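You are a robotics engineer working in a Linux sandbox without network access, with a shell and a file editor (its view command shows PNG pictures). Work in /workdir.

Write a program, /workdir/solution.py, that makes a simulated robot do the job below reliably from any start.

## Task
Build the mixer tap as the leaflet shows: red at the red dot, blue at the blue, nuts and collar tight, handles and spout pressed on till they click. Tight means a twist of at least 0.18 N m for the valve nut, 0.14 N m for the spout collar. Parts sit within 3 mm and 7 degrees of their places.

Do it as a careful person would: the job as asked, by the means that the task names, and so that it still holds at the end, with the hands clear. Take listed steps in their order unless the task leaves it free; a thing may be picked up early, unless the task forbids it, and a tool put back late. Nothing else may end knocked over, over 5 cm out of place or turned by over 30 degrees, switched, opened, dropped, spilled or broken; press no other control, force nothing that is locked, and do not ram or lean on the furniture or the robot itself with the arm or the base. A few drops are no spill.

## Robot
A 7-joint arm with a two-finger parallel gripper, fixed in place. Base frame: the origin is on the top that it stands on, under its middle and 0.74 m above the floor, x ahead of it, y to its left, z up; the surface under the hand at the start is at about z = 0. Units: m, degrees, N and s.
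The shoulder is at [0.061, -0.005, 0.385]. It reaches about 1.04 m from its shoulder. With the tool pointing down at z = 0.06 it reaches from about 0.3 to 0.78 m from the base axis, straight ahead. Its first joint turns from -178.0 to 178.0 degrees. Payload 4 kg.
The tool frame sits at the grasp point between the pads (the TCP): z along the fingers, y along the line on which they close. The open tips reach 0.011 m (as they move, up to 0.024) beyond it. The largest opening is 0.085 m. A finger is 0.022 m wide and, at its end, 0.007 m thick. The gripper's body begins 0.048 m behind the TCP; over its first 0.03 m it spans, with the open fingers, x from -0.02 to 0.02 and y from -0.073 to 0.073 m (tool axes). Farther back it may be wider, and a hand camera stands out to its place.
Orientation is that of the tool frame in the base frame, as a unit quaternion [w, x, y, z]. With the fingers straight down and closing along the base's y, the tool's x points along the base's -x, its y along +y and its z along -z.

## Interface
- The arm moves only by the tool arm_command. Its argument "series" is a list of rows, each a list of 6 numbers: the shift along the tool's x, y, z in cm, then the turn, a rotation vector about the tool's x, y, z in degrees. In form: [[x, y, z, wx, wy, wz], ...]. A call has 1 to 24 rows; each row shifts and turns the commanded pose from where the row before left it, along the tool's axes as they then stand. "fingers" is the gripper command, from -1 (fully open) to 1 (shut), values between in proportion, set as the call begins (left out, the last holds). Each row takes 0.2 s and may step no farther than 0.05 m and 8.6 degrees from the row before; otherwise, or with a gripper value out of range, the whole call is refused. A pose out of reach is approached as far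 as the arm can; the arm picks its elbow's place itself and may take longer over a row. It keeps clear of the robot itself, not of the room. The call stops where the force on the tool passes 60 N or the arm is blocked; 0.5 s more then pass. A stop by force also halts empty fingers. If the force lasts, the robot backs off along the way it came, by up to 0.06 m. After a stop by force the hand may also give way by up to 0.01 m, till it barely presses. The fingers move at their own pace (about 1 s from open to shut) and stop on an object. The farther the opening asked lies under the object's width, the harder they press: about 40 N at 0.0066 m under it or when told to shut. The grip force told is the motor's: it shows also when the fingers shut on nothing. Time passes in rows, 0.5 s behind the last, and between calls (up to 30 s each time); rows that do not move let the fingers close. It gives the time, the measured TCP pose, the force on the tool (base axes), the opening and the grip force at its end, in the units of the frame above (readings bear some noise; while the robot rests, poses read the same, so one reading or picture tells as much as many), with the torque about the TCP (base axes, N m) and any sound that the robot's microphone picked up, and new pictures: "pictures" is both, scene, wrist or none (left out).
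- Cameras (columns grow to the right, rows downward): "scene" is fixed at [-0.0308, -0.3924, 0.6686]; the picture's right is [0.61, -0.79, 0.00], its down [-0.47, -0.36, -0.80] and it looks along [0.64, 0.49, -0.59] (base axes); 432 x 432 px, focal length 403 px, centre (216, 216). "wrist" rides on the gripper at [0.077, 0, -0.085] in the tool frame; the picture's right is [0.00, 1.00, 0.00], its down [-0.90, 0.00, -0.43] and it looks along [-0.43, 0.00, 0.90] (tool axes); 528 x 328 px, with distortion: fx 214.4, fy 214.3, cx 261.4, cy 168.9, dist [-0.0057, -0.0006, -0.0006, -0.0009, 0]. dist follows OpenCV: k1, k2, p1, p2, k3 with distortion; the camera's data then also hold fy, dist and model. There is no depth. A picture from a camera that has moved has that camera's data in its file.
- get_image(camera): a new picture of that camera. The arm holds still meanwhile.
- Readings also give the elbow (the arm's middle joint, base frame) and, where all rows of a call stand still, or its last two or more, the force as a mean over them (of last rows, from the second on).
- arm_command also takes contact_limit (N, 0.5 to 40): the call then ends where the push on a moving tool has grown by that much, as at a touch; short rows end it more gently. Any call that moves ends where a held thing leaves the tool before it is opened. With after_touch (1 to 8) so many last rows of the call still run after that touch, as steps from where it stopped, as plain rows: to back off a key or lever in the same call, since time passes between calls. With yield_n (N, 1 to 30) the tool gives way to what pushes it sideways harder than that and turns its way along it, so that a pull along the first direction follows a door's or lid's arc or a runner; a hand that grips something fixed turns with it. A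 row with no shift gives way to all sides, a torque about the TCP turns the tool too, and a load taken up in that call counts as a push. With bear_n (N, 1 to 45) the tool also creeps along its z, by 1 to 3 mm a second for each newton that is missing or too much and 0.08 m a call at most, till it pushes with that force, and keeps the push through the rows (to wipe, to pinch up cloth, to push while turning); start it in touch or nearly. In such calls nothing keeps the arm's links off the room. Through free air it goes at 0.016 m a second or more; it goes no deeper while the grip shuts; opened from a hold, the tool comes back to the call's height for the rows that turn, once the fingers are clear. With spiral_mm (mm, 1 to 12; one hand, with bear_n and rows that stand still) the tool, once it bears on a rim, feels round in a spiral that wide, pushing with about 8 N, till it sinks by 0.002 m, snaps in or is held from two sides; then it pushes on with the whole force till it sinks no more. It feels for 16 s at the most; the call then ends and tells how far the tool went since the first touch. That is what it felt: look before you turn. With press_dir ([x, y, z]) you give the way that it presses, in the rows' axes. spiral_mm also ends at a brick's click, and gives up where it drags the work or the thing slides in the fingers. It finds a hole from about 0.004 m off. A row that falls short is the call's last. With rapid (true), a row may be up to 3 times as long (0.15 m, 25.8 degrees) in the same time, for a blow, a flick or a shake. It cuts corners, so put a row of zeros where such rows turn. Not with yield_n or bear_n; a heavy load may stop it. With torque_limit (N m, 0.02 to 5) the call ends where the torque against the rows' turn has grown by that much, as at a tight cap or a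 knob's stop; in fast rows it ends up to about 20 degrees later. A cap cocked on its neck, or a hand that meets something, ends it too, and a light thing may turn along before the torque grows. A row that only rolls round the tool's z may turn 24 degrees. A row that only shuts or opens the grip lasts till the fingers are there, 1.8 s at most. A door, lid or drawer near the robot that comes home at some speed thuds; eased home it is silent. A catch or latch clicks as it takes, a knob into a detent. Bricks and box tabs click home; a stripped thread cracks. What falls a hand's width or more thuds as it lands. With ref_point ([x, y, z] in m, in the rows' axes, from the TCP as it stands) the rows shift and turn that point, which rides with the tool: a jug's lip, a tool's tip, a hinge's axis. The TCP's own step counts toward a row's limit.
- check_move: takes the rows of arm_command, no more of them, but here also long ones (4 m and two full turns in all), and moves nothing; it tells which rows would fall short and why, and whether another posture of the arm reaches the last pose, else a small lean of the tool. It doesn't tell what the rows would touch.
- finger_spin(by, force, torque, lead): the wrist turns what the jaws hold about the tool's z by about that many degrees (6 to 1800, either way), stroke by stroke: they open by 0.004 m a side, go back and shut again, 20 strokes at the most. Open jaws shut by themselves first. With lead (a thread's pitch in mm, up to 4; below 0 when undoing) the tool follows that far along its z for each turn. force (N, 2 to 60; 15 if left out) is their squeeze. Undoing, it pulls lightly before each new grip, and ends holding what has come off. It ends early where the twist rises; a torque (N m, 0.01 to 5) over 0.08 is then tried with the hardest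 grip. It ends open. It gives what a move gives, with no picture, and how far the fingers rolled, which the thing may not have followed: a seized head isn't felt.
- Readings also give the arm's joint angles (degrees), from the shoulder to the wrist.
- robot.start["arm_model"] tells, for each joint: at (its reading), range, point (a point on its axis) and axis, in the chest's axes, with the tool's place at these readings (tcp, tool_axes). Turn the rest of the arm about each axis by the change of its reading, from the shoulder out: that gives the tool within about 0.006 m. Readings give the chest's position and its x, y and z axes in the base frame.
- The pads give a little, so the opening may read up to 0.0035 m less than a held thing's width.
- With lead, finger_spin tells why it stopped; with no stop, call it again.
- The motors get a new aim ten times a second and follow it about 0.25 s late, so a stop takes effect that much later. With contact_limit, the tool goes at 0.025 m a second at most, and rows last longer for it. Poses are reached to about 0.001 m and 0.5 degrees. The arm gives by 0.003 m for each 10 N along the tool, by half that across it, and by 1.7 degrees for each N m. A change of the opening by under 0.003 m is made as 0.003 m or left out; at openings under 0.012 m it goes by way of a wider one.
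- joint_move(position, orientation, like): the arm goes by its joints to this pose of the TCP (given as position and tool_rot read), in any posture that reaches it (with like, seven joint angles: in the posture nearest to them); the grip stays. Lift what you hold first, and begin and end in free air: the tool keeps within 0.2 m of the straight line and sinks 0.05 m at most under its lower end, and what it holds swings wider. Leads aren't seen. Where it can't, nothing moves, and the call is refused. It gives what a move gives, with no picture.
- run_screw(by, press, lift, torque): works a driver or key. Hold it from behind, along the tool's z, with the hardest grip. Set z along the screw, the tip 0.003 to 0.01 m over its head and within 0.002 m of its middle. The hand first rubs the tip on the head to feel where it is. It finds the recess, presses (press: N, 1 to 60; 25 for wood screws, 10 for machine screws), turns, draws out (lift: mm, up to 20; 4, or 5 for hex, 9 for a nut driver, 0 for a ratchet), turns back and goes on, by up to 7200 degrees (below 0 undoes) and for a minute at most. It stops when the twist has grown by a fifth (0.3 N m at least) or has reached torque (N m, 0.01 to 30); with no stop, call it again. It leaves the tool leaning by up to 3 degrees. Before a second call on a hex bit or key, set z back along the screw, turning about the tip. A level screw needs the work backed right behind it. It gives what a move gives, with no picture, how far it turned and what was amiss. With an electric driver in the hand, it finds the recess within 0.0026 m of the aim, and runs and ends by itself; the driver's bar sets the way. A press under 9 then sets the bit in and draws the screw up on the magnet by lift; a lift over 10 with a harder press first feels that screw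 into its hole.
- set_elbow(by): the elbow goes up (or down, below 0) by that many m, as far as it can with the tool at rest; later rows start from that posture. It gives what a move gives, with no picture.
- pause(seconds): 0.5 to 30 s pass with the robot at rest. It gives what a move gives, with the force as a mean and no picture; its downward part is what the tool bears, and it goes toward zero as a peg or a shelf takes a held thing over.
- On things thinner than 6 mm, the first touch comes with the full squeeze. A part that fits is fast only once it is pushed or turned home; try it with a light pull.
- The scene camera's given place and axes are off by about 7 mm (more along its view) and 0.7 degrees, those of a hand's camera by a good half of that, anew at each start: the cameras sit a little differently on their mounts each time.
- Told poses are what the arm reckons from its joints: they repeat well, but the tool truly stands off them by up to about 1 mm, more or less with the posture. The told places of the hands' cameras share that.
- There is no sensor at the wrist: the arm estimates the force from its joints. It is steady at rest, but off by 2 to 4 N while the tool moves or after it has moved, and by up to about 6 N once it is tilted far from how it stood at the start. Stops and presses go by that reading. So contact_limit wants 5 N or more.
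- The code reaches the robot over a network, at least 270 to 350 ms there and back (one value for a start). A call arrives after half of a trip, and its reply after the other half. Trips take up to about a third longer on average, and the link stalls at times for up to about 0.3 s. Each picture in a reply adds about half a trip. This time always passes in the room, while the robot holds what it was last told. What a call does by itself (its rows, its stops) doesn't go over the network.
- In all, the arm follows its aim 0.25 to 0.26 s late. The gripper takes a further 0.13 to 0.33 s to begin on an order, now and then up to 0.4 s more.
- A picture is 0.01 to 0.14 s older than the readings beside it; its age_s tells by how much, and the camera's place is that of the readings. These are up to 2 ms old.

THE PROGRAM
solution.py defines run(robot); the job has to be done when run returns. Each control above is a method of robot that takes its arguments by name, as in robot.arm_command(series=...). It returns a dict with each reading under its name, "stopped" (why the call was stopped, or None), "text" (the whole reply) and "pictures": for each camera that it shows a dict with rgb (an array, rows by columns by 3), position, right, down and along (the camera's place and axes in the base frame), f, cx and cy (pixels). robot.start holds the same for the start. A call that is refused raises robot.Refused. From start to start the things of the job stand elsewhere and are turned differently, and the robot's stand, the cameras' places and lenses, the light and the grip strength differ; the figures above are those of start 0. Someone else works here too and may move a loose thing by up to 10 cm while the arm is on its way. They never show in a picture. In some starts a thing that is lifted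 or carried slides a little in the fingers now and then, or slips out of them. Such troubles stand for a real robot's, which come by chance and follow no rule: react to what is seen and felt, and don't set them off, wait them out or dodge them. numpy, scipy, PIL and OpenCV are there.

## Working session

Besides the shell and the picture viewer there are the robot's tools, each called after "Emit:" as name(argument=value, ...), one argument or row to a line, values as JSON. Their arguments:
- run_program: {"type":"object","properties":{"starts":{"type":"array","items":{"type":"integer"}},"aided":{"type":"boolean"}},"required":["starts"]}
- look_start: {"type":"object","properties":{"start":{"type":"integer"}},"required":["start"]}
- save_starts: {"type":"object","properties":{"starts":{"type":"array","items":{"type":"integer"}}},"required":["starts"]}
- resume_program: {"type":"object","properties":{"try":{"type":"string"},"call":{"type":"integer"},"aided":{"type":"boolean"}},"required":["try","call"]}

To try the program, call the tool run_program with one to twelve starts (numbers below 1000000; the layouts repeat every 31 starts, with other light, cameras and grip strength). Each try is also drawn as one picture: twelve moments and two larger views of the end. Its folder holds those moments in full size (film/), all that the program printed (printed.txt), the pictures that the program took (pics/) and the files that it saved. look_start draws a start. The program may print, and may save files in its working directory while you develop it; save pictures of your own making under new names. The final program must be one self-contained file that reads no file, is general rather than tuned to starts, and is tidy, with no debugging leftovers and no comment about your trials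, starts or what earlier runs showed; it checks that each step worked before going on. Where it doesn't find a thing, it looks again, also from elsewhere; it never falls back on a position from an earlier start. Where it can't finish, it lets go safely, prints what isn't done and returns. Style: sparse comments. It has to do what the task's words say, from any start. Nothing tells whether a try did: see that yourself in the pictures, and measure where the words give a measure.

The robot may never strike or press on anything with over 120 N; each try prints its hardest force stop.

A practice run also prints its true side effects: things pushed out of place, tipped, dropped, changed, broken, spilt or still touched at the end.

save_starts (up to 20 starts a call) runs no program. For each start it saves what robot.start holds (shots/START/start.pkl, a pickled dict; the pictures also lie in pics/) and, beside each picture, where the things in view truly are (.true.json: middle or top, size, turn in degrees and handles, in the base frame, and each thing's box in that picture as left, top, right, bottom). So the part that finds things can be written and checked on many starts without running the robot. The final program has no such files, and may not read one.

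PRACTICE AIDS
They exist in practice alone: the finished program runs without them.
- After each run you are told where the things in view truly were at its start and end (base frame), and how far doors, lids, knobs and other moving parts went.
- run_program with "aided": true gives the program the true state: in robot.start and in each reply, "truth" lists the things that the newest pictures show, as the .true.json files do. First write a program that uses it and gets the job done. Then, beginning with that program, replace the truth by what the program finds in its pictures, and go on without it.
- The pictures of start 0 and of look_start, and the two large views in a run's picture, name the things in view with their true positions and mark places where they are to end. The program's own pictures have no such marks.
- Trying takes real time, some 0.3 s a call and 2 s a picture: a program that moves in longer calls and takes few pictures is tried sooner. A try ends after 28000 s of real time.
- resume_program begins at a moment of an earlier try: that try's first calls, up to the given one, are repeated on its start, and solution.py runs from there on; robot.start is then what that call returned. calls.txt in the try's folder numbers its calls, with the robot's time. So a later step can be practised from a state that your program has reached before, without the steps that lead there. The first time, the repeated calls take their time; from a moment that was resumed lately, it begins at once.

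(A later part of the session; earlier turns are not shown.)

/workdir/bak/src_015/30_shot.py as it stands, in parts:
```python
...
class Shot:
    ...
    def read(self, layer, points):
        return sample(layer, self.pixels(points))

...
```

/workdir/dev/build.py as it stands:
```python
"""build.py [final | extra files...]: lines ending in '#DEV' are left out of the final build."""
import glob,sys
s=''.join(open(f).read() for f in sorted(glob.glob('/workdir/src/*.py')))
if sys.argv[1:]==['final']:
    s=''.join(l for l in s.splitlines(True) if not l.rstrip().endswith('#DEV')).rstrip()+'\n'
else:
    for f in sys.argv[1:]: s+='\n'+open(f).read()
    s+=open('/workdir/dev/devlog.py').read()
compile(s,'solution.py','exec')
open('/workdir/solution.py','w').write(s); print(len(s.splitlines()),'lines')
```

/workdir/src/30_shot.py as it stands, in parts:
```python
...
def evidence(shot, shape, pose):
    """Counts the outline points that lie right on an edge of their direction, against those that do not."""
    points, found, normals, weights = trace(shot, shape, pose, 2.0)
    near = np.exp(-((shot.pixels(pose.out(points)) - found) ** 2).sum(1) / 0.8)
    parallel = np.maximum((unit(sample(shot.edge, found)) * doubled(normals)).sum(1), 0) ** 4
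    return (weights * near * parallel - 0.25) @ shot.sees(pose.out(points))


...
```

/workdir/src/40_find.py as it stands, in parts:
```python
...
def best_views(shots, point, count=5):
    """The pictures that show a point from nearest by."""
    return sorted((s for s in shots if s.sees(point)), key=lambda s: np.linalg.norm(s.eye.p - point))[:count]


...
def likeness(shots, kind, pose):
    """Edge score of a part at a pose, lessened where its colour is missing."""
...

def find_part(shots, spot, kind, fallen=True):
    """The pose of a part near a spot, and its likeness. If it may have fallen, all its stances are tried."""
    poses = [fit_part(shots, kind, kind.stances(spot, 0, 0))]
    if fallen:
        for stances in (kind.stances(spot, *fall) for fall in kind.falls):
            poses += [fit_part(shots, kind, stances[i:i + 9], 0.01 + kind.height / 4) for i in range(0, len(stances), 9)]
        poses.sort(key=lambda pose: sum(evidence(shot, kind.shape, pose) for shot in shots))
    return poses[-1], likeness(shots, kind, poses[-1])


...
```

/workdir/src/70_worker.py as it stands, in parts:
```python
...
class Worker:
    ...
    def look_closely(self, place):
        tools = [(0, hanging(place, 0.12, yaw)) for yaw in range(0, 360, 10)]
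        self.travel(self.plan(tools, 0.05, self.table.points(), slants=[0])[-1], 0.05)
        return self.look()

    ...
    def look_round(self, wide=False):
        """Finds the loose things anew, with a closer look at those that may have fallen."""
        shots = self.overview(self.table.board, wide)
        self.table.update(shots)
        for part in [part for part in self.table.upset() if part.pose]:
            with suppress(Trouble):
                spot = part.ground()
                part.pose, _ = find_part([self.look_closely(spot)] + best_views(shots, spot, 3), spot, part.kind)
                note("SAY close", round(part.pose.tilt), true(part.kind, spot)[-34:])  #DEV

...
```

```bash
cd /workdir && cat src/80_job.py
```

```text
# ---------------------------------------------------------------- the job

PITCH, THREAD_TURNS, SPARE_TWIST = 0.0015, 2.8, 0.2


@dataclass
class Step:
    """A part goes into the socket at a place. Heights of its foot: above entry it is clear of the socket,
    under inside it has found its way in, at rest it is let go, and at home it ends."""
    kind: Kind
    place: Pose
    entry: float
    inside: float
    rest: float
    home: float
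    twist: float = 0.0
    click: bool = False


def leaflet_steps(board, red_x):
    red, middle, blue = (board @ standing((x, 0), 0, -90) for x in (red_x, 0, -red_x))
    sides = {"red": red, "blue": blue}.items()
    return ([Step(SEAL, place, 0.072, 0.0675, 0.0655, 0.04) for _, place in sides]
            + [Step(CARTRIDGES[colour], place, 0.072, 0.06, 0.054, 0.054) for colour, place in sides]
            + [Step(NUT, place, 0.108, 0.0702, 0.068, 0.064, twist=0.18) for _, place in sides]
            + [Step(BUSH, middle, 0.072, 0.065, 0.061, 0.047)]
            + [Step(COLLAR, middle, 0.075, 0.0704, 0.068, 0.064, twist=0.14)]
            + [Step(SHROUD, place, 0.108, 0.066, 0.06, 0.06) for _, place in sides]
            + [Step(HANDLES[colour], place, 0.108, 0.098, 0.091, 0.09, click=True) for colour, place in sides]
            + [Step(SPOUT, middle, 0.1, 0.0705, 0.047, 0.047, click=True)])


def likeliest_opening(touches):
    """Where an opening lies, from the places at which a part has landed on its bevelled rim."""
    spots, touches = level_shifts(0.008, 0.0002), np.array(touches)
    off = np.linalg.norm((spots[:, None] - touches)[..., :2], axis=2)
    level = touches[:, 2] - np.minimum(off, 0.0027)
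    uneven = np.log1p(((level - np.median(level, axis=1, keepdims=True)) / 0.0005) ** 2).sum(1)
    tried = 3 * np.exp(-(off / 0.001) ** 2).sum(1)
    far = 2 * np.log1p(((spots[:, :2] / (0.0013, 0.0008)) ** 2).sum(1))
    return spots[np.argmin(uneven + tried + far)]


def fit_at_home(shots, step):
    """The height and turn in which a part shows on its socket, and its score."""
    shape = {SPOUT: NECK, SHROUD: SHROUD_RIM}.get(step.kind, step.kind.shape)
    poses = [step.place.at_height(step.home).turned(UP, a) for a in (span(-20, 20, 1) if step.kind.period else [0])]
    pose, _ = search(shots, shape, poses, np.outer(span(-0.002, 0.012, 0.0005), UP))
    pose = refine(shots, shape, pose, (UP,), (UP,) if step.kind.period else ())
    return pose, match(shots, shape, pose)


def fit_unlatched_spout(shot, step):
    """The pose of the spout before its click, between an upright and a sagging fit, and its score."""
    shots, home = [shot, shot.crisp()], step.place.at_height(step.home)
    poses = [home @ Pose(R=turn(UP, yaw) @ turn(EY, 3) @ turn(EX, lean))
             for yaw, lean in lattice(span(-20, 20, 1), span(-1.5, 1.5, 0.5))]
    sagging = refine(shots, NECK, search(shots, NECK, poses, np.zeros((1, 3)))[0], (UP,), (UP, EX, EY))
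    return mean_pose([sagging, fit_at_home([shot], step)[0]]), match([shot], NECK, sagging)


def shows_seal(shots, mouth):
    """Whether a socket's rim is clear and a seal hides the chrome that glints at its bottom."""
    _, clear = search(shots, Shape([(r, 0) for r in SOCKET_RADII[SOCKET_PITCH]]), [mouth], level_shifts(0.001, 0.0005))
    inside = mouth.p + level_shifts(0.005, 0.001)
    glint = np.mean([sample(shot.busy, shot.pixels(inside)) for shot in shots])
    note("seal check %.2f %.2f" % (clear, glint), true(SEAL, mouth.p))  #DEV
    return clear > 0.55 and glint < 0.5


class Fitter(Worker):
    """Carries out the leaflet's steps."""

    def read_steps(self):
        for _ in range(3):
            with suppress(Trouble):
                shots = self.get_bearings()
                left, right = (share(shots, "red", dot) - share(shots, "blue", dot) for dot in self.table.board.out(DOTS))
                return leaflet_steps(self.table.board, -SOCKET_PITCH if left > right else SOCKET_PITCH)
        raise Trouble("the tap's board was not found")

    def points_round(self, step):
        return apart_from(self.table.points(self.held), step.place.p)

    def choose(self, kind):
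        if not self.table.loose(kind):
            raise Trouble("no %s is to be seen" % kind.name)
        return min(self.table.loose(kind), key=lambda part: np.linalg.norm(part.pose.p - self.table.board.p))

    def hover(self, step, period):
        """Carries the held part over the socket, turned by any multiple of period."""
        tools = [step.place.at_height(step.rest).turned(UP, a) @ self.in_hand.inverse() for a in range(0, 360, period)]
        options = [(min(strain(drawn_back(tool)), 10), tool) for tool in tools]
        tool = self.plan(options, step.kind.opening, self.points_round(step), slants=[0])[-1]
        tool = tool.shifted((step.entry + 0.008 - step.rest) * UP)
        self.travel(tool)
        self.arm.settle(tool, 0.001)

    def put_away(self):
        """Stands the spout in its block; anything else, or a spout that will not go there, goes on the table."""
        if self.held.kind is SPOUT and self.table.block:
            with suppress(Trouble):
                step = Step(SPOUT, self.table.block, BLOCK_TOP + 0.02, BLOCK_TOP - 0.015, 0, 0)
                self.hover(step, 10)
                self.lower(step)
                self.leave_spout()
        if self.held:
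            self.set_down()

    def bring(self, step):
        """Ends with the part held over its socket; one that is held askew is put down and taken anew."""
        kind, doubts = step.kind, 0
        for _ in range(8):
            part = self.choose(kind)
            if kind is not SPOUT:
                self.make_room(step.place.p, TURN_ROOM if step.twist else GRIP_ROOM)
                self.make_room(part.pose.p, GRIP_ROOM)
            try:
                self.take(part)
            except Blocked:
                self.get_at(part)
                self.look_round()
                continue
            if part.stands() and (kind is SPOUT or self.in_hand.tilt > 168):
                self.hover(step, kind.period or 10)
                if doubts == 2 or self.holds_true():
                    return
                doubts += 1
            self.put_away()
        raise Trouble("the %s cannot be taken upright" % kind.name)

    def lower(self, step):
        """Lowers the held part to its rest; where it lands on a rim, it is lifted and tried a little aside."""
        arm, socket = self.arm, standing(step.place.p, 0, self.arm.tool.yaw)
        drops_in = step.rest - step.home > 0.01
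        over, touches = arm.aim.shifted(-0.003 * UP), []
        for _ in range(16):
            target = socket.out(likeliest_opening(touches)) if touches else socket.p
            over = over.shifted((target - self.held_pose().p) * (1, 1, 0))
            arm.move([arm.aim.at_height(over.p[2] + 0.005), over.shifted(0.005 * UP), over])
            touched = arm.feel((step.rest - (0 if drops_in else 0.006) - self.held_pose().p[2]) * UP)
            touches.append(socket.into(self.held_pose().p))
            note("lowered", round((touches[-1][2] - step.rest) * 1e3, 1), touches[-1][:2] * 1e3, "aimed", socket.into(target)[:2] * 1e3, touched)  #DEV
            if touches[-1][2] < step.inside:
                if (touched or drops_in) and self.feels(step.kind):
                    return
                break
            over = over.at_height(arm.tool.p[2] + 0.003)
        raise Trouble("the %s does not find its seat" % step.kind.name)

    def free_rolls(self, step, tool, hand):
        """The widest range of rolls through which the hand can turn at a socket."""
        rolls, points = span(-100, 100, 5), self.points_round(step)
        for gap in (0.012, 0.008, 0.005, 0.002):
            free = [hand.clearance([tool.turned(UP, roll)], points, gap) >= gap for roll in rolls]
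            runs = [rolls[run] for run in ndimage.find_objects(ndimage.label(free)[0])]
            widest = max(runs, key=len, default=[])
            if len(widest) > 9:
                return widest[0], widest[-1]
        raise Trouble("no room to turn the " + step.kind.name)

    def strokes(self, step, sense, turns):
        """Grips a nut anew for each stroke; gives the roll at which the stroke has to end, and the turns so far."""
        arm, kind, axis, opening = self.arm, step.kind, step.place.p, step.kind.width + 0.011
        tool = hanging(axis, step.rest + 0.001 + tip_reach(kind.width), heading(axis - SHOULDER))
        first, last = self.free_rolls(step, tool, Hand(opening))[::sense]
        start, turned = tool.turned(UP, first), 0
        while turned < turns:
            if arm.opening < opening - 0.003:
                arm.grip(opening)
            arm.raise_elbow(60)
            if not min(first, last) - 4 < arm.polar()[3] < max(first, last) + 4:
                self.travel(start)
            arm.aim = arm.tool
            back = [tool.turned(UP, roll) for roll in span(arm.polar()[3], first, 22)]
            arm.move(line(arm.aim, back[0]) + back[1:])
            arm.settle(start, 0.0008)
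            arm.grip(0)
            if not self.feels(kind):
                raise Trouble("the %s is not on its thread" % kind.name)
            yield last, turned
            turned += max(abs(first - arm.polar()[3]), 30) / 360

    def screw(self, step):
        """Runs a nut down stroke by stroke. As the readings are noisy, it has to hold the twist several times."""
        arm, proofs = self.arm, []
        for last, turned in self.strokes(step, -1, 8):
            angle, before = last + 15 - arm.polar()[3], arm.twist()
            stop = arm.send(arm.rolled(angle, 12, PITCH * angle / 360 * UP), torque_limit=0.28)
            note("stroke", round(last + 15 - angle - arm.polar()[3]), bool(stop), arm.twist())  #DEV
            if turned + abs(angle) / 360 > THREAD_TURNS and (stop or proofs or arm.twist() - before > 0.15):
                proofs.append(self.held_twist(step.kind))
                spare = np.mean(proofs) - step.twist
                if spare < 0:
                    proofs = []
                elif turned > THREAD_TURNS and len(proofs) >= (2 if spare > SPARE_TWIST else 4):
                    return
        raise Trouble("the %s does not come tight" % step.kind.name)

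    def held_twist(self, kind):
        """Turns on in small steps, then makes the same steps with open fingers, and compares the twists."""
        arm, start, twists = self.arm, self.arm.aim, []
        steps = arm.rolled(-15, 3, 0 * UP)
        for pose in steps:
            arm.move([pose])
            twists.append(arm.twist())
        arm.grip(kind.width + 0.011)
        arm.move([start])
        for pose in steps:
            arm.move([pose])
            twists.append(-arm.twist())
        note("twist %.2f" % (sum(twists) / len(steps)), twists)  #DEV
        return sum(twists) / len(steps)

    def unscrew(self, step):
        """Turns a nut back until a light pull lifts it."""
        arm = self.arm
        for last, _ in self.strokes(step, 1, 5):
            angle = last - arm.polar()[3]
            arm.move(arm.rolled(angle, 12, PITCH * angle / 360 * UP))
            if not arm.feel(0.006 * UP, 8):
                return
        raise Trouble("the %s does not come off" % step.kind.name)

    def true_up(self, step, clicks):
        """Lets go of the seated spout to see how it is turned, and corrects that before a click locks it."""
        arm = self.arm
        for _ in range(3):
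            grip = arm.tool
            arm.grip(SPOUT.opening)
            arm.move(line(arm.aim, arm.aim.shifted(0.07 * UP), 0.022))
            pose, score = fit_unlatched_spout(self.look(), step)
            arm.aim, error = arm.tool, wrap(step.place.yaw - pose.yaw)
            note("SAY yaw %.1f %.2f" % (error, score), true(SPOUT, pose.p)[-40:-20])  #DEV
            arm.move(line(arm.aim, grip, 0.022))
            arm.settle(grip, 0.0008)
            arm.grip(SPOUT.width - SPOUT.squeeze)
            if score < 0.25 or arm.clicks > clicks:
                return
            arm.move([arm.aim.turned(UP, a, step.place.p) for a in span(0, error, 4)])
            if abs(error) < 1.5:
                return

    def press(self, kind, clicks):
        """Pushes harder and harder until one more click has been heard."""
        for force in (20, 32, 45, 45):
            self.arm.bear(force)
            if self.arm.clicks > clicks:
                note("click at", force)  #DEV
                return
        raise Trouble("the %s did not click" % kind.name)

    def press_cap(self, step, clicks):
        arm = self.arm
        tool = hanging(step.place.p, step.inside + step.kind.height + tip_reach(0) + 0.002, arm.tool.yaw)
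        arm.move(line(arm.aim, tool))
        arm.grip(0)
        arm.settle(tool, 0.0006)
        arm.feel(-0.015 * UP)
        self.press(step.kind, clicks)

    def shows_home(self, step, shots):
        if step.kind is SEAL:
            return shows_seal(shots, step.place.at_height(RIM))
        pose, score = fit_at_home(shots, step)
        note("check", step.kind.name, "dz %.1f" % (1e3 * (pose.p[2] - step.home)), "%.2f/%.1f" % (score, pose.gap(step.place)[1]), true(step.kind, pose.p))  #DEV
        return pose.p[2] < step.home + 0.005 and pose.gap(step.place)[1] < 6 and score > (0.15 if step.click else 0.26)

    def check(self, step):
        """Looks at the fitted part, and again from other sides if that leaves a doubt."""
        arm, shots = self.arm, []
        above = max(step.entry, step.home + step.kind.height) + 0.04
        arm.move(line(arm.aim, arm.aim.at_height(above), 0.022))
        side = -np.sign(arm.polar()[3]) or 1
        for tool in [hanging(arm.aim.p, above + 0.01, arm.aim.yaw + side * a) for a in (0, 90, 45)]:
            if shots:
                if self.hand().clearance([tool], self.table.points(), 0.01) < 0.01:
                    continue
                self.travel(tool)
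            shots.append(self.look())
            if (step.kind is not SPOUT or len(shots) > 1) and self.shows_home(step, shots):
                return
        raise Trouble("the %s does not sit right" % step.kind.name)

    def take_back(self, step, part, tool):
        """Takes a part that does not sit right off the tap again, if it is there."""
        arm, kind = self.arm, step.kind
        self.travel(tool.shifted(0.04 * UP), kind.opening)
        arm.feel(-0.038 * UP, 8)
        arm.grip(kind.width - kind.squeeze)
        if self.feels(kind):
            if step.twist:
                self.unscrew(step)
            if arm.feel(0.03 * UP, 40):
                raise Trouble("the %s does not come off" % kind.name)
            self.held = part
        part.fitted = False

    def lost_at(self, step):
        """Whether the held part has slipped out right over its socket."""
        return (self.held and self.held.kind is step.kind is not SPOUT and not self.holds()
                and np.hypot(*(self.held_pose().p - step.place.p)[:2]) < 0.01)

    def fit(self, step):
        clicks = self.arm.clicks
        try:
            self.bring(step)
            self.lower(step)
        except Trouble:
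            if not self.lost_at(step):
                raise
            note("SAY lost at socket")  #DEV
        part, tool = self.held, self.arm.tool.shifted(step.place.at_height(step.rest).p - self.held_pose().p)
        if step.kind is SPOUT:
            self.true_up(step, clicks)
            self.press(SPOUT, clicks)
        self.let_go()
        part.fitted, part.pose = True, step.place.at_height(step.home)
        try:
            if step.twist:
                self.screw(step)
            elif step.click and step.kind is not SPOUT:
                self.press_cap(step, clicks)
            self.check(step)
        except Trouble:
            note("TROUBLE after release", sys.exc_info()[1])  #DEV
            self.take_back(step, part, tool)
            raise

    def empty_hand(self):
        if self.held and self.holds():
            self.put_away()
        self.held = None

    def complete(self, step, tries=12):
        """Fits a part; whenever something goes wrong, it frees the hand, looks round and begins anew."""
        fitted, wide = sum(part.fitted for part in self.table.parts), False
        for attempt in range(tries):
            try:
                if attempt:
                    self.empty_hand()
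                    wide = not wide and all(len(part.tried) > 2 for part in self.table.loose(step.kind))
                    self.look_round(wide)
                self.fit(step)
                return
            except Trouble as trouble:
                note("TROUBLE", trouble); self.look(); self.robot.get_image(camera="scene")  #DEV
                if attempt == tries - 1 or fitted != sum(part.fitted for part in self.table.parts):
                    raise
                print("Trying the %s again: %s." % (step.kind.name, trouble))

    def withdraw(self):
        """Lets go of what is held, where it is borne, and takes the hand up out of the way."""
        arm = self.arm
        with suppress(Exception):
            self.empty_hand()
        with suppress(Trouble):
            if self.held:
                arm.feel(-0.25 * UP)
            if arm.reading["grasp_force"] > 2:
                arm.grip(arm.opening + 0.014)
            arm.move(line(arm.aim, arm.aim.at_height(max(arm.aim.p[2], OVERVIEW))))


def run(robot):
    fitter, steps = Fitter(robot), leaflet_steps(Pose(), SOCKET_PITCH)
    try:
        steps = fitter.read_steps()
        while steps:
            note("STEP", steps[0].kind.name, 0)  #DEV
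            fitter.complete(steps[0])
            steps.pop(0)
        print("The tap is built.")
    except Exception as trouble:
        isinstance(trouble, Trouble) or note(_tb.format_exc())  #DEV
        print("Stopped: %s. Not done: %s." % (trouble, ", ".join(step.kind.name for step in steps)))
    fitter.withdraw()
```

```bash
cd /workdir && cat dev/ed.py && python - <<'EOF'
f='/workdir/src/70_worker.py'
s=open(f).read()
a='''                part.pose, _ = find_part([self.look_closely(spot)] + best_views(shots, spot, 3), spot, part.kind)
'''
b='''                views = [self.look_closely(spot)] + best_views(shots, spot, 4)
                part.pose = likeliest(views, part.kind, [part.pose, find_part(views, spot, part.kind)[0]])
'''
assert a in s
open(f,'w').write(s.replace(a,b))
f='/workdir/src/40_find.py'
s=open(f).read()
a='''        poses.sort(key=lambda pose: sum(evidence(shot, kind.shape, pose) for shot in shots))
    return poses[-1], likeness(shots, kind, poses[-1])
'''
b='''    pose = likeliest(shots, kind, poses) if fallen else poses[0]
    return pose, likeness(shots, kind, pose)
'''
assert a in s
s=s.replace(a,b)
a='''def find_part(shots, spot, kind, fallen=True):'''
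b='''def likeliest(shots, kind, poses):
    return max(poses, key=lambda pose: sum(evidence(shot, kind.shape, pose) for shot in shots))


def find_part(shots, spot, kind, fallen=True):'''
s=s.replace(a,b)
open(f,'w').write(s)
EOF
cat src/10_base.py src/20_kit.py src/25_hand.py; python dev/build.py
```

```text
def sub(f,*pairs):
    p='/workdir/src/'+f+'.py'; s=open(p).read()
    for a,b in zip(pairs[::2],pairs[1::2]):
        assert s.count(a)==1,(f,s.count(a),a)
        s=s.replace(a,b)
    open(p,'w').write(s)
def put(f,start,text):
    """Replaces the def/class that begins with start."""
    p='/workdir/src/'+f+'.py'; L=open(p).read().splitlines(True)
    i=[k for k,l in enumerate(L) if l.lstrip().startswith(start)]; assert len(i)==1,(f,start,i); i=i[0]
    ind=len(L[i])-len(L[i].lstrip()); j=i+1
    while j<len(L) and (not L[j].strip() or len(L[j])-len(L[j].lstrip())>ind): j+=1
    if text:
        while not L[j-1].strip(): j-=1
    open(p,'w').write(''.join(L[:i])+text.lstrip('\n')+''.join(L[j:]))
"""Builds the mixer tap in the leaflet's order: seals, cartridges, nuts, bush, collar, shrouds,
handles, spout. Lengths are in metres, angles in degrees."""
from contextlib import suppress
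from dataclasses import dataclass, replace
from functools import cached_property

import cv2
import numpy as np
from scipy import ndimage
from scipy.optimize import least_squares, linear_sum_assignment
from scipy.spatial import KDTree
from scipy.spatial.transform import Rotation

EX, EY, UP = np.eye(3)


class Trouble(Exception):
    """A step did not work out."""


class Blocked(Trouble):
    """There is no free way for the hand."""


# ---------------------------------------------------------------- geometry

def unit(v):
    return v / np.maximum(np.linalg.norm(v, axis=-1, keepdims=True), 1e-12)


def wrap(angle, period=360.0):
    return (angle + period / 2) % period - period / 2


def heading(v):
    return float(np.degrees(np.arctan2(v[1], v[0])))


def angle_between(a, b):
    return float(np.degrees(np.arccos(np.clip(unit(a) @ unit(b), -1, 1))))


def turn(axis, angle):
    return Rotation.from_rotvec(np.asarray(axis, float) * np.radians(angle)).as_matrix()


def lattice(*axes):
    return np.stack(np.meshgrid(*axes, indexing="ij"), -1).reshape(-1, len(axes)).astype(float)


def span(low, high, step):
    return np.linspace(low, high, int(np.ceil(abs(high - low) / step - 1e-9)) + 1)


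class Pose:
    def __init__(self, p=(0, 0, 0), R=None):
        self.p = np.array(p, float)
        self.R = np.eye(3) if R is None else np.array(R, float)

    def __matmul__(self, other):
        return Pose(self.out(other.p), self.R @ other.R)

    def out(self, points):
        return np.asarray(points) @ self.R.T + self.p

    def into(self, points):
        return (np.asarray(points) - self.p) @ self.R

    def inverse(self):
        return Pose(-self.p @ self.R, self.R.T)

    def shifted(self, shift):
        return Pose(self.p + shift, self.R)

    def at_height(self, z):
        return Pose([self.p[0], self.p[1], z], self.R)

    def turned(self, axis, angle, about=None):
        about = self.p if about is None else about
        R = turn(axis, angle)
        return Pose(about + R @ (self.p - about), R @ self.R)

    def gap(self, other):
        """Distance and angle to another pose."""
        angle = np.degrees(Rotation.from_matrix(self.R.T @ other.R).magnitude())
        return np.linalg.norm(other.p - self.p), angle

    @property
    def yaw(self):
        return heading(self.R[:, 0])

    @property
    def tilt(self):
        return angle_between(self.R[:, 2], UP)


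def standing(xy, z=0.0, yaw=0.0):
    return Pose([xy[0], xy[1], z], turn(UP, yaw))


def mean_pose(poses):
    R = Rotation.from_matrix([pose.R for pose in poses]).mean().as_matrix()
    return Pose(np.mean([pose.p for pose in poses], axis=0), R)


def hanging(xy, z, yaw):
    """A tool pose with the fingers straight down and the camera towards yaw."""
    return Pose([xy[0], xy[1], z], turn(UP, yaw) @ np.diag([1.0, -1.0, -1.0]))


class Shape:
    """Edge model of a thing: circles (radius, centre), rods (radius, from, to), straight edges.
    The rods of a bare shape only hide what is behind them. A cup shows its hole through its mouth."""

    def __init__(self, circles=(), rods=(), lines=(), bare=False, mouth=0.0):
        def point(v):
            return UP * v if np.isscalar(v) else np.array(v, float)
        self.circles = [(r, point(c)) for r, c in circles]
        self.rods = [(r, point(a), point(b)) for r, a, b in rods]
        self.lines = [(point(a), point(b)) for a, b in lines]
        self.bare, self.mouth = bare, mouth

    def outline(self, eye, step):
        """Points and tangents of the edges that are seen from eye, in the thing's own frame."""
        points, tangents, lines = [], [], list(self.lines)
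        for r, centre in self.circles:
            length = 2 * r if abs(unit(eye - centre)[2]) < 0.2 else 2 * np.pi * r
            a = np.linspace(0, 2 * np.pi, max(8, int(length / step)), endpoint=False)
            points.append(centre + r * np.c_[np.cos(a), np.sin(a), 0 * a])
            tangents.append(np.c_[-np.sin(a), np.cos(a), 0 * a])
        for r, a, b in [] if self.bare else self.rods:
            side = r * unit(np.cross(b - a, eye - a))
            lines += [(a + side, b + side), (a - side, b - side)]
        for a, b in lines:
            n = max(1, round(np.linalg.norm(b - a) / step))
            points.append(a + np.outer((np.arange(n) + 0.5) / n, b - a))
            tangents.append(np.tile(unit(b - a), (n, 1)))
        points, tangents = np.vstack(points), np.vstack(tangents)
        seen = ~self.hides(points, eye)
        if self.mouth and eye[2] < 0:
            at_foot = points + (eye - points) * points[:, 2:] / (points[:, 2:] - eye[2])
            seen |= np.linalg.norm([points[:, :2], at_foot[:, :2]], axis=2).max(0) < self.mouth
        return points[seen], tangents[seen]

    def hides(self, points, eye, grow=-0.0003):
        """Which points have one of the rods between them and eye."""
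        ray = unit(eye - points)
        hidden = np.zeros(len(points), bool)
        for r, a, b in self.rods:
            axis = unit(b - a)
            height, climb = (points - a) @ axis, ray @ axis + 1e-9
            offset, drift = points - a - np.outer(height, axis), ray - np.outer(climb, axis)
            speed = (drift ** 2).sum(1) + 1e-12
            nearest = -(offset * drift).sum(1) / speed
            chord = nearest ** 2 - ((offset ** 2).sum(1) - (r + grow) ** 2) / speed
            half = np.sqrt(np.maximum(chord, 0))
            ends = np.sort([(-grow - height) / climb,
                            (np.linalg.norm(b - a) + grow - height) / climb], axis=0)
            enter = np.maximum(np.maximum(nearest - half, ends[0]), 0)
            hidden |= enter < np.minimum(nearest + half, ends[1])
        return hidden

    def skin(self, step=0.006):
        """Points on the rods' surfaces."""
        points = []
        for r, a, b in self.rods:
            u = unit(np.cross(b - a, [0.3, 0.5, 0.8]))
            v = unit(np.cross(b - a, u))
            angles = np.linspace(0, 2 * np.pi, max(8, int(2 * np.pi * r / step)), endpoint=False)
            ring = r * (np.outer(np.cos(angles), u) + np.outer(np.sin(angles), v))
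            points += [a + t * unit(b - a) + ring for t in span(0, np.linalg.norm(b - a), step)]
            points += [a + ring[::2] / 2, b + ring[::2] / 2]
        return np.vstack(points)


def loop(corners):
    return list(zip(corners, corners[1:] + corners[:1]))


def rectangle(half_x, half_y, z):
    return loop([(-half_x, -half_y, z), (half_x, -half_y, z), (half_x, half_y, z), (-half_x, half_y, z)])


# ---------------------------------------------------------------- the kit

@dataclass(frozen=True, eq=False)
class Kind:
    """A sort of part. Its frame is at its foot. Standing, it is gripped with the finger tips at the
    height tips; lying, at its waist. falls lists the (tilt, spin) in which it can lie after a drop,
    and coloured is the least share of it that shows its colour."""
    name: str
    colour: str
    shape: Shape
    height: float
    width: float
    tips: float
    waist: float
    falls: tuple = ((90, 0), (180, 0))
    coloured: float = 0.3
    squeeze: float = 0.012
    play: float = 0.014
    period: int = 0
    grip_yaws: tuple = tuple(range(0, 360, 10))

    @property
    def opening(self):
        return self.width + self.play

    @cached_property
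    def skin(self):
        return np.r_[self.shape.skin(), [self.height * UP]]

    def middle(self, pose):
        return pose.out(self.height / 2 * UP)

    def resting(self, place, R):
        """The pose in which it rests at the level of a place, with its middle over it."""
        return Pose(place - self.middle(Pose(R=R)), R).at_height(place[2] - (self.skin @ R[2]).min())

    def stances(self, place, tilt, spin):
        return [self.resting(place, turn(UP, yaw) @ turn(EY, tilt) @ turn(UP, spin))
                for yaw in range(0, 360 if tilt % 180 else self.period or 1, 10)]


def ring(radius, height, hole, bore):
    return Shape([(radius, 0.0005), (radius, height), (hole, height), (bore, 0)], [(radius, 0, height)], mouth=bore)


def cartridge(colour):
    shape = Shape([(0.0098, 0.0005), (0.0098, 0.019), (0.0039, 0.053)], [(0.0098, 0, 0.019), (0.0039, 0.019, 0.053)])
    return Kind(colour + " cartridge", colour, shape, 0.054, 0.008, 0.034, 0.042, ((90, 0),), coloured=0.2)


def handle(colour):
    arms = [(0.0055, turn(UP, a) @ [0.012, 0, 0.0178], turn(UP, a) @ [0.0255, 0, 0.0178]) for a in range(0, 360, 90)]
    shape = Shape([(0.0123, 0.0005), (0.0072, 0.0277), (0.0045, 0)], [(0.0123, 0, 0.0245)] + arms)
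    return Kind(colour + " handle", colour, shape, 0.028, 0.038, 0.008, 0.018, ((88, 45), (40, 45), (180, 45)),
                period=90, grip_yaws=(45, 135, 225, 315))


def swan_neck(start):
    arch = [(0.046 - 0.046 * np.cos(a), 0, 0.11 + 0.046 * np.sin(a)) for a in np.linspace(0, np.pi, 11)]
    bends, outlet = [(0, 0, start)] + arch + [(0.092, 0, 0.106)], (0.092, 0, 0.09)
    return Shape([(0.008, start), (0.0105, bends[-1]), (0.0105, outlet)],
                 [(0.008, a, b) for a, b in zip(bends, bends[1:])] + [(0.0105, bends[-1], outlet)])


SEAL = Kind("seal", "black", ring(0.0098, 0.0138, 0.0037, 0.0037), 0.014, 0.019, 0.007, 0.012, ((90, 0),), coloured=0.55)
NUT = Kind("nut", "brass", ring(0.0174, 0.0138, 0.0062, 0.0143), 0.014, 0.035, 0.003, 0.012)
BUSH = Kind("bush", "pale", ring(0.0111, 0.0265, 0.0086, 0.0086), 0.027, 0.0222, 0.014, 0.022, ((90, 0),), squeeze=0.004)
COLLAR = Kind("collar", "pale", ring(0.019, 0.0137, 0.009, 0.0155), 0.014, 0.0385, 0.003, 0.012)
# Chrome mirrors the table, so the shroud's hole is its surest edge and counts four times.
SHROUD = Kind("shroud", "pale", Shape([(0.0222, 0.0005), (0.0197, 0.0257), (0.0195, 0)] + 4 * [(0.0049, 0.027)],
                                      [(0.0222, 0, 0.02)], mouth=0.019), 0.027, 0.044, 0.008, 0.016)
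SHROUD_RIM = Shape([(0.0222, 0.0215)])
CARTRIDGES = {colour: cartridge(colour) for colour in ("red", "blue")}
HANDLE_SPAN = 0.054
HANDLES = {colour: handle(colour) for colour in ("red", "blue")}
SPOUT = Kind("spout", "pale", swan_neck(0), 0.164, 0.016, 0.098, 0.07, ((90, 91.5), (90, -91.5)),
             play=0.026, period=360, grip_yaws=(0, 180))
SMALL_PARTS = [SEAL, SEAL, NUT, NUT, SHROUD, SHROUD, BUSH, COLLAR, *CARTRIDGES.values(), *HANDLES.values()]

BLOCK_PLATE, BLOCK_TOP = 0.006, 0.047
BLOCK = Shape([(0.0215, BLOCK_TOP), (0.0215, BLOCK_PLATE)], [(0.0215, 0, BLOCK_TOP)],
              rectangle(0.035, 0.035, BLOCK_PLATE))
NECK = swan_neck(0.042)

# The board's frame: x along it, the coloured dots towards -y.
BOARD_HALF, BOARD_TOP, SOCKET_PITCH, RIM = (0.124, 0.0445), 0.014, 0.075, 0.0711
DOTS = np.array([(-SOCKET_PITCH, -0.0366, BOARD_TOP), (SOCKET_PITCH, -0.0366, BOARD_TOP)])
SOCKET_RADII = {-SOCKET_PITCH: (0.01405, 0.0106), 0.0: (0.0151, 0.012), SOCKET_PITCH: (0.01405, 0.0106)}
BOARD = Shape([(0.0059, dot) for dot in DOTS] + [(r, (x, 0, RIM)) for x, radii in SOCKET_RADII.items() for r in radii],
              [(radii[0], (x, 0, BOARD_TOP), (x, 0, RIM)) for x, radii in SOCKET_RADII.items()],
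              rectangle(*BOARD_HALF, BOARD_TOP), bare=True)

# The leaflet's frame: x along its lower edge, leaning back towards +y.
LEAFLET_CORNERS = [(-0.21, 0, 0.002), (0.21, 0, 0.002), (0.21, 0.139, 0.264), (-0.21, 0.139, 0.264)]
LEAFLET = Shape(lines=loop(LEAFLET_CORNERS))


# ---------------------------------------------------------------- the hand

FULL_OPENING = 0.085


def tip_reach(opening):
    """How far the finger tips stand beyond the TCP; they swing on links."""
    return np.sqrt(0.0575 ** 2 - (opening / 2 - 0.0055) ** 2) - 0.0332


def finger_boxes(opening):
    """Pads, links and palm as (low, high) corners in the tool frame."""
    tip, inner = tip_reach(opening), opening / 2
    boxes = [((-0.02, -0.07, -0.11), (0.02, 0.07, -0.048))]
    for half, near, far, back, front in ((0.011, inner, inner + 0.008, tip - 0.02, tip),
                                         (0.011, inner, inner + 0.014, tip - 0.04, tip - 0.02),
                                         (0.02, inner, inner + 0.031, tip - 0.058, tip - 0.038),
                                         (0.02, inner / 2, min(inner + 0.045, 0.074), -0.06, tip - 0.055)):
        boxes += [((-half, near, back), (half, far, front)), ((-half, -far, back), (half, -near, front))]
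    return boxes


def in_palm(points):
    return ((np.abs(points[:, 0]) < 0.022) & (np.abs(points[:, 1]) < 0.07) & (points[:, 2] < -0.045)).any()


def pad_edges(opening):
    tip = tip_reach(opening)
    return Shape(lines=[((x, y, tip - 0.02), (x, y, tip - 0.002))
                        for x in (-0.011, 0.011) for y in (-opening / 2, opening / 2)])


WRIST_BOXES = [((0.059, -0.016, -0.115), (0.101, 0.016, -0.072)),
               ((0.03, -0.016, -0.135), (0.08, 0.016, -0.09)),
               ((0.03, -0.051, -0.17), (0.081, 0.051, -0.132)),
               ((-0.059, -0.022, -0.121), (-0.03, 0.022, -0.074))]
WRIST_RODS = [(0.042, -0.23 * UP, -0.08 * UP), (0.05, -0.37 * UP, -0.16 * UP)]


class Hand:
    """The room that the hand takes up at an opening, with the part that it holds."""

    def __init__(self, opening, kind=None, in_hand=None):
        self.boxes, self.rods = np.array(finger_boxes(opening) + WRIST_BOXES), list(WRIST_RODS)
        self.corners = np.vstack([lattice(*box.T) for box in self.boxes] + [-0.37 * UP])
        extent = self.corners
        if kind:
            self.rods += [(r, in_hand.out(a), in_hand.out(b)) for r, a, b in kind.shape.rods]
            extent = np.r_[extent, in_hand.out(kind.skin)]
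        self.low, self.high = extent.min(0), extent.max(0)

    def clearance(self, tools, points, enough=0.02):
        """The least distance from the points at any of the poses; 0 if the hand is in the table."""
        gap = enough
        for tool in tools:
            q = tool.into(points)
            q = q[((q > self.low - gap) & (q < self.high + gap)).all(1)]
            if len(q):
                beyond = np.maximum(np.maximum(self.boxes[:, :1] - q, q - self.boxes[:, 1:]), 0)
                gap = min(gap, np.sqrt((beyond ** 2).sum(2).min()))
                for radius, a, b in self.rods:
                    along = (q - a) @ unit(b - a)
                    aside = np.maximum(np.linalg.norm(q - a - np.outer(along, unit(b - a)), axis=1) - radius, 0)
                    gap = min(gap, np.hypot(aside, along - np.clip(along, 0, np.linalg.norm(b - a))).min())
            if gap == 0 or tool.out(self.corners)[:, 2].min() < 0.0005:
                return 0.0
        return gap


1858 lines
```

```bash
cd /workdir && cat src/30_shot.py src/50_arm.py; cat dev/devlog.py
```

```text
# ---------------------------------------------------------------- pictures

def camera_pose(picture):
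    axes = np.c_[picture["right"], picture["down"], picture["along"]]
    return Pose(picture["position"], Rotation.from_matrix(axes).as_matrix())


class Shot:
    """A picture and its camera; mount corrects the told place, axes and focal length."""

    def __init__(self, picture, mount=None, tool=None, opening=None):
        self.picture, self.tool, self.opening = picture, tool, opening
        self.told = camera_pose(picture)
        self.centre = np.array([picture["cx"], picture["cy"]], float)
        self.dist = np.array(picture.get("dist", np.zeros(5)), float)
        self.remount(np.zeros(7) if mount is None else mount)
        self.rgb = cv2.GaussianBlur(np.asarray(picture["rgb"], np.float32), (0, 0), 0.6)
        self.open = self._not_hand(7 if mount is None else 2)
        self.dx = cv2.Sobel(self.rgb, cv2.CV_32F, 1, 0) / 8
        self.dy = cv2.Sobel(self.rgb, cv2.CV_32F, 0, 1) / 8
        xx, xy, yy = (self.dx ** 2).sum(2), (self.dx * self.dy).sum(2), (self.dy ** 2).sum(2)
        self.grain = 3 * np.sqrt(np.median((xx + yy)[self.open > 0])) + 1.5
        scale = self.open / (xx + yy + self.grain ** 2)
        self.busy = (xx + yy) * scale
        self.edge = np.dstack([(xx - yy) * scale, 2 * xy * scale])
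        pixels = self.rgb[self.open > 0][::7]
        dull = pixels[np.ptp(pixels, axis=1) <= 0.25 * pixels.max(1)]
        self.grey = np.median(dull if len(dull) > 100 else pixels, axis=0)

    def crisp(self):
        """The same view without soft shading, such as shadows."""
        fine = 128 + 3 * (self.rgb - cv2.GaussianBlur(self.rgb, (0, 0), 1.5))
        return Shot(dict(self.picture, rgb=fine), self.mount, self.tool, self.opening)

    def remount(self, mount):
        self.mount = mount
        self.eye = self.told @ Pose(mount[:3], Rotation.from_rotvec(mount[3:6]).as_matrix())
        f = self.picture["f"]
        self.focal = np.array([f, self.picture.get("fy", f)]) * (1 + mount[6])

    def _not_hand(self, margin):
        mask = np.ones(self.rgb.shape[:2], np.uint8)
        if self.tool is not None:
            for low, high in finger_boxes(self.opening):
                corners = self.pixels(self.tool.out(lattice(*zip(low, high))))
                cv2.fillConvexPoly(mask, cv2.convexHull(np.rint(corners).astype(np.int32)), 0)
        return cv2.erode(mask, np.ones((2 * margin + 1,) * 2, np.uint8)).astype(np.float32)

    def colour(self, name, pixels):
        """How much the pixels are of a colour, against the grey of the table."""
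        def ramp(value, low, high):
            return np.clip((value - low) / (high - low), 0, 1)
        r, g, b = np.moveaxis((sample(self.rgb, pixels) + 4) / (self.grey + 4), -1, 0)
        top = np.maximum(np.maximum(r, g), b)
        yellow = (g - b) / (g + b)
        warm = ramp((g - b) / np.maximum(r - b, 0.01), 0.3, 0.45)
        tint = ramp(1 - np.minimum(np.minimum(r, g), b) / top, 0.25, 0.45)
        dark = ramp(top, 0.7, 0.5)
        return {"red": ramp((r - g) / (r + g), 0.12, 0.25) * (1 - warm),
                "blue": ramp((b - r) / (b + r), 0.1, 0.25),
                "brass": ramp(yellow, 0.15, 0.35) * warm,
                "wood": ramp(yellow, 0.06, 0.15) * warm,
                "black": dark * (1 - tint),
                "pale": (1 - dark) * (1 - tint)}[name]

    def pixels(self, points):
        q = self.eye.into(points)
        depth = np.maximum(q[..., 2], 1e-3)
        x, y = np.clip(q[..., 0] / depth, -2.5, 2.5), np.clip(q[..., 1] / depth, -2.5, 2.5)
        k1, k2, p1, p2, k3 = self.dist
        rr = x * x + y * y
        gain = 1 + rr * (k1 + rr * (k2 + rr * k3))
        return np.stack([x * gain + 2 * p1 * x * y + p2 * (rr + 2 * x * x),
                         y * gain + p1 * (rr + 2 * y * y) + 2 * p2 * x * y], -1) * self.focal + self.centre

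    def normals(self, points, tangents):
        along = unit(self.pixels(points + 1e-4 * tangents) - self.pixels(points))
        return np.c_[-along[:, 1], along[:, 0]]

    def pixel_size(self, point):
        return max(self.eye.into(point)[2], 0.02) / self.focal[0]

    def sees(self, points):
        return sample(self.open, self.pixels(points)) > 0.99


def sample(layer, pixels):
    flat = np.asarray(pixels, np.float32).reshape(-1, 2)
    block = np.pad(flat, ((0, -len(flat) % 256), (0, 0))).reshape(-1, 256, 2)
    values = cv2.remap(layer, block, None, cv2.INTER_LINEAR).reshape(-1, *layer.shape[2:])
    return values[:len(flat)].reshape(np.shape(pixels)[:-1] + layer.shape[2:])


def doubled(directions):
    """Directions at twice their angle, so that opposite ones are equal."""
    x, y = directions.T
    return np.c_[x * x - y * y, 2 * x * y]


def edge_scores(shot, shape, pose, shifts, spacing=2.0):
    """How well the picture's edges follow the outline at each shift, and how much of it is in view."""
    points, tangents = shape.outline(pose.into(shot.eye.p), spacing * shot.pixel_size(pose.p))
    points = pose.out(points)
    pixels = shot.pixels(points + shifts[:, None])
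    agree = (sample(shot.edge, pixels) * doubled(shot.normals(points, tangents @ pose.R.T))).sum(2)
    return agree.mean(1), sample(shot.open, pixels).mean(1)


def search(shots, shape, poses, shifts, spacing=2.0):
    """The best of the poses, each tried at all shifts, and its score."""
    best = (poses[0], -1.0)
    for pose in poses:
        agree, seen = np.sum([edge_scores(s, shape, pose, shifts, spacing) for s in shots], axis=0)
        scores = agree / np.maximum(seen, 0.6)
        if scores.max() > best[1]:
            best = (pose.shifted(shifts[scores.argmax()]), float(scores.max()))
    return best


def level_shifts(reach, step):
    return lattice(span(-reach, reach, step), span(-reach, reach, step), [0])


def match(shots, shape, pose):
    return search(shots, shape, [pose], np.zeros((1, 3)))[1]


def trace(shot, shape, pose, reach):
    """Pairs outline points with the picture's nearest edges: points, pixels, normals, weights."""
    points, tangents = shape.outline(pose.into(shot.eye.p), 1.5 * shot.pixel_size(pose.p))
    pixels = shot.pixels(pose.out(points))
    normals = shot.normals(pose.out(points), tangents @ pose.R.T)
    offsets = span(-reach, reach, 0.5)
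    probes = pixels[:, None] + offsets[:, None] * normals[:, None]
    across = (sample(shot.dx, probes) * normals[:, None, :1] + sample(shot.dy, probes) * normals[:, None, 1:])
    slope = ndimage.gaussian_filter1d(np.linalg.norm(across, axis=2), 0.8, axis=1, mode="nearest")
    before, here, after = slope[:, :-2], slope[:, 1:-1], slope[:, 2:]
    peaks = ((here > before) & (here >= after)) * here ** 2 / (here ** 2 + (2 * shot.grain) ** 2)
    row = np.arange(len(points))
    col = (peaks * np.exp(-(offsets[1:-1] / reach) ** 2)).argmax(1)
    a, b, c = before[row, col], here[row, col], after[row, col]
    offset = offsets[1:-1][col] + np.clip(0.25 * (c - a) / np.maximum(2 * b - a - c, 1e-6), -0.5, 0.5)
    found = pixels + offset[:, None] * normals
    return points, found, normals, peaks[row, col] * (sample(shot.open, found) > 0.99)


def evidence(shot, shape, pose):
    """Counts the outline points that lie right on an edge of their direction, against those that do not."""
    points, found, normals, weights = trace(shot, shape, pose, 2.0)
    near = np.exp(-((shot.pixels(pose.out(points)) - found) ** 2).sum(1) / 0.8)
    parallel = np.maximum((unit(sample(shot.edge, found)) * doubled(normals)).sum(1), 0) ** 4
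    return (weights * near * parallel - 0.25) @ shot.sees(pose.out(points))


def misfit(shot, pose, pairs):
    points, found, normals, weights = pairs
    return ((shot.pixels(pose.out(points)) - found) * normals).sum(1) * weights


def refine(shots, shape, pose, slides=(EX, EY), spins=(), about=None):
    """Fits the pose to the edges, sliding along and spinning about the given axes only."""
    def moved(x):
        new = pose
        for axis, angle in zip(spins, x[len(slides):]):
            new = new.turned(axis, angle, about)
        return new.shifted(x[:len(slides)] @ np.array(slides) / 1000)

    x = np.zeros(len(slides) + len(spins))
    for reach in (3.0, 2.0, 2.0):
        pairs = [trace(s, shape, moved(x), reach) for s in shots]

        def residuals(x):
            new = moved(x)
            return np.concatenate([misfit(s, new, p) for s, p in zip(shots, pairs)] + [0.02 * x])
        x = least_squares(residuals, x, loss="cauchy", f_scale=0.5, max_nfev=12).x
    return moved(x)


# ---------------------------------------------------------------- the arm

SHOULDER = np.array([0.06, 0.0, 0.385])
UPPER_ARM, FOREARM, WRIST_TO_TCP = 0.4208, 0.3143, 0.3095


def polar(tool):
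    """A tool pose as radius, azimuth and height about the shoulder, then roll and lean."""
    azimuth = heading(tool.p - SHOULDER)
    R = turn(UP, -azimuth) @ tool.R
    lean = unit(np.cross(-UP, R[:, 2])) * angle_between(-UP, R[:, 2])
    roll = heading((turn(lean, -1) @ R)[:, 0])
    return np.array([np.hypot(*(tool.p - SHOULDER)[:2]), azimuth, tool.p[2], roll, lean[0], lean[1]])


def from_polar(c):
    return standing(SHOULDER, 0, c[1]) @ hanging((c[0], 0), c[2], c[3]).turned([c[4], c[5], 0], 1)


def line(start, end, step=0.047, angle=8.2):
    """Poses that lead straight from start to end."""
    distance, total = start.gap(end)
    count = max(1, int(np.ceil(max(distance / step, total / angle))))
    spin = Rotation.from_matrix(end.R @ start.R.T).as_rotvec(degrees=True)
    return [start.turned(spin, t).shifted(t * (end.p - start.p)) for t in np.arange(1, count + 1) / count]


def arc(start, end, step=0.048):
    """Poses that lead round the shoulder from one polar pose to another."""
    d = end - start
    length = np.linalg.norm([d[0], np.radians(d[1]) * max(start[0], end[0]), d[2]])
    count = max(1, int(length / step), int(abs(d[1] + d[3]) / 8.6))
    while True:
        poses = [from_polar(start + t * d) for t in np.linspace(0, 1, count + 1)]
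        if (np.array([a.gap(b) for a, b in zip(poses, poses[1:])]) < (step, 8.4)).all():
            return poses[1:]
        count += 1


def through(corners, step=0.047, angle=8.2):
    return [pose for a, b in zip(corners, corners[1:]) for pose in line(a, b, step, angle)]


def strain(tool):
    """How awkward a pose is for the arm with its elbow up; infinite if it is out of reach."""
    wrist = tool.p - WRIST_TO_TCP * tool.R[:, 2] - SHOULDER
    stretch = np.linalg.norm(wrist)
    if not 0.25 < stretch < 0.732:
        return np.inf
    side = unit(np.cross(UP, wrist))
    along = (UPPER_ARM ** 2 - FOREARM ** 2 + stretch ** 2) / (2 * stretch)
    elbow = along * unit(wrist) + np.sqrt(UPPER_ARM ** 2 - along ** 2) * np.cross(unit(wrist), side)
    bend = angle_between(wrist - elbow, tool.R[:, 2])
    swivel = abs(heading([tool.R[:, 2] @ np.cross(side, unit(wrist - elbow)), tool.R[:, 2] @ side]))
    if bend > 115:
        return np.inf
    excess = [(stretch - 0.7) / 0.02, (0.28 - stretch) / 0.02, (bend - 104) / 8, (12 - bend) / 12,
              min(swivel - 45, 90) / 45, (abs(polar(tool)[3]) - 135) / 30]
    return float((np.maximum(excess, 0) ** 2).sum())


class Arm:
    """The robot's calls in terms of poses. aim is the commanded pose, tool the measured one,
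    and facing the azimuth of the work."""

    def __init__(self, robot):
        self.robot, self.clicks = robot, 0
        self.take(robot.start)
        self.aim, self.facing = self.tool, polar(self.tool)[1]

    def take(self, reading):
        w, x, y, z = reading["tool_rot"]
        self.tool = Pose(reading["position"], Rotation.from_quat([x, y, z, w]).as_matrix())
        self.opening, self.joints = reading["width"], np.array(reading["joint angles"])
        self.reading = reading
        self.clicks += any("snap" in row for row in reading["text"].splitlines() if row.startswith("heard"))

    def rows(self, poses):
        return [np.r_[100 * a.into(b.p), Rotation.from_matrix(a.R.T @ b.R).as_rotvec(degrees=True)].tolist()
                for a, b in zip([self.aim] + poses, poses)]

    def send(self, poses, opening=None, **options):
        """Moves through the poses; gives the reason if it ended early."""
        if opening is not None:
            options["fingers"] = float(np.clip(1 - 2 * opening / FULL_OPENING, -1, 1))
        for first in range(0, len(poses), 24):
            batch = poses[first:first + 24]
            self.take(self.robot.arm_command(series=self.rows(batch), **options))
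            stop = self.reading["stopped"] or ("out of reach" if "out of reach" in self.reading["text"] else None)
            if stop:
                way = unit(batch[-1].p - self.aim.p)
                on_line = self.aim.shifted(way * (way @ (self.tool.p - self.aim.p)))
                self.aim = on_line if "row's line" in stop else self.tool
                return stop
            self.aim = batch[-1]
        return None

    def grip(self, opening):
        self.send([self.aim], opening)

    def twist(self):
        return self.reading["ft_torque"][2]

    def polar(self):
        """Where the tool is; the last joint tells on which side of a half turn the roll lies."""
        c = polar(self.aim)
        c[3] = self.joints[6] + wrap(c[3] - self.joints[6])
        return c

    def rolled(self, angle, step, shift):
        """Poses that turn the hand about its own axis, counterclockwise seen from above, while it shifts."""
        count = max(1, int(np.ceil(abs(angle) / step)))
        return [self.aim.turned(-self.aim.R[:, 2], t * angle).shifted(t * shift) for t in np.arange(1, count + 1) / count]

    def reaches(self, poses):
        stride = -(-len(poses) // 24)
        return "fall short" not in self.robot.check_move(series=self.rows(poses[::-stride][::-1]))["text"]

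    def move(self, poses, opening=None, **options):
        stop = self.send(poses, opening, **options)
        if stop:
            raise Trouble(stop)

    def settle(self, target, tolerance=0.0005):
        """Brings the measured pose onto target. Tiny steps stick, so each goes by way of a short rise."""
        for _ in range(3):
            error = target.p - self.tool.p
            if np.hypot(*error[:2]) < tolerance and abs(error[2]) < 0.001 and self.tool.gap(target)[1] < 0.6:
                return
            goal = Pose(self.aim.p + error, target.R @ self.tool.R.T @ self.aim.R)
            self.move(through([self.aim, goal.shifted(0.004 * UP), goal, goal]))

    def raise_elbow(self, allowed=30):
        if abs(self.joints[2]) > allowed:
            self.take(self.robot.set_elbow(by=0.3))
            self.aim = self.tool

    def unwind(self):
        """Takes up the usual posture, high over the table, if the shoulder or the wrist has turned over."""
        self.aim = self.tool
        if abs(self.joints[0] - polar(self.tool)[1]) > 90 or abs(self.joints[4]) > 120:
            home = from_polar([0.45, self.facing, 0.37, 0, 0, 0])
            x, y, z, w = Rotation.from_matrix(home.R).as_quat().tolist()
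            self.send(line(self.aim, self.aim.at_height(home.p[2])))
            with suppress(self.robot.Refused):
                self.take(self.robot.joint_move(position=home.p.tolist(), orientation=[w, x, y, z],
                                                like=[self.facing, 20, 0, 80, 0, 80, 0]))
            self.aim = self.tool

    def feel(self, shift, limit=5):
        """Moves slowly until something is touched; tells whether it was."""
        stop = self.send(line(self.aim, self.aim.shifted(shift), 0.003), contact_limit=limit)
        if stop and "force on the tool changed" not in stop:
            raise Trouble(stop)
        return bool(stop)

    def bear(self, force, rows=8, **options):
        """Pushes straight down; gives what the robot tells of it."""
        self.send([self.aim] * rows, bear_n=force, press_dir=(-UP @ self.aim.R).tolist(), **options)
        self.aim = self.tool
        return self.reading["text"]



# ---- development logging
import sys, pickle as _pickle, time as _time, traceback as _tb
np.set_printoptions(precision=4, suppress=True, linewidth=200)
def note(*a):
    with open('notes.txt', 'a') as f: print(*a, file=f)
class _Log:
    def __init__(s, robot):
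        s._r = robot; s.start = robot.start; s.Refused = robot.Refused; s.n = 0
        s._dump('start', {}, robot.start)
    def _dump(s, name, kw, d):
        rec = {k: v for k, v in d.items() if k != 'pictures'}
        rec['pictures'] = {c: dict(p, rgb=cv2.imencode('.png', np.asarray(p['rgb']))[1]) for c, p in (d.get('pictures') or {}).items()}
        with open('log.pkl', 'ab') as f: _pickle.dump((s.n, name, kw, rec), f)
        if d.get('pictures') and d.get('truth') is not None: _Log.truth = d['truth']
    def __getattr__(s, name):
        def call(**kw):
            s.n += 1
            try: d = getattr(s._r, name)(**kw)
            except s.Refused as e:
                note('#%d' % s.n, name, 'REFUSED', e); raise
            s._dump(name, kw, d)
            skip = ('t:', 'position', 'tool_rot', 'force:', 'ft_torque', 'width', 'grasp_force', 'joint angles', 'elbow', 'chest', 'truth', 'joints allow', 'mean force')
            k2 = {k: (len(v) if k == 'series' else round(v, 3) if isinstance(v, float) else v) for k, v in kw.items()}
            extra = ' | '.join(l for l in d['text'].split('\n') if not l.startswith(skip))[:330] if name != 'get_image' else ''
            vals = ' '.join(str(d[k]) for k in ('t', 'position', 'force', 'width', 'grasp_force') if k in d)
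            if 'joint angles' in d: vals += ' tz %s j%s' % (d['ft_torque'][2], [round(j) for j in d['joint angles']])
            note('  #%d' % s.n, name[:5], ' '.join('%s=%s' % (k[:7], v) for k, v in k2.items()), vals.replace(', ', ','), extra)
            return d
        return call
_Log.truth = None
def true(kind, p):
    c = [t for t in _Log.truth or [] if all(w in t['name'] for w in kind.name.split()) and (kind is not SPOUT or 'swan' in t['name'])]
    if not c: return ''
    t = min(c, key=lambda t: np.hypot(*(t['centre'][:2] - p[:2])))
    return 'TRUE %s yaw %s tilt %s z %s' % (t['centre'][:2], t['yaw'], t['tilt'], t['foot_top_z'])
_run = run
def run(robot):
    t = _time.process_time()
    try: _run(_Log(robot))
    except BaseException:
        note(_tb.format_exc()); raise
    finally: note('cpu', round(_time.process_time() - t))
```

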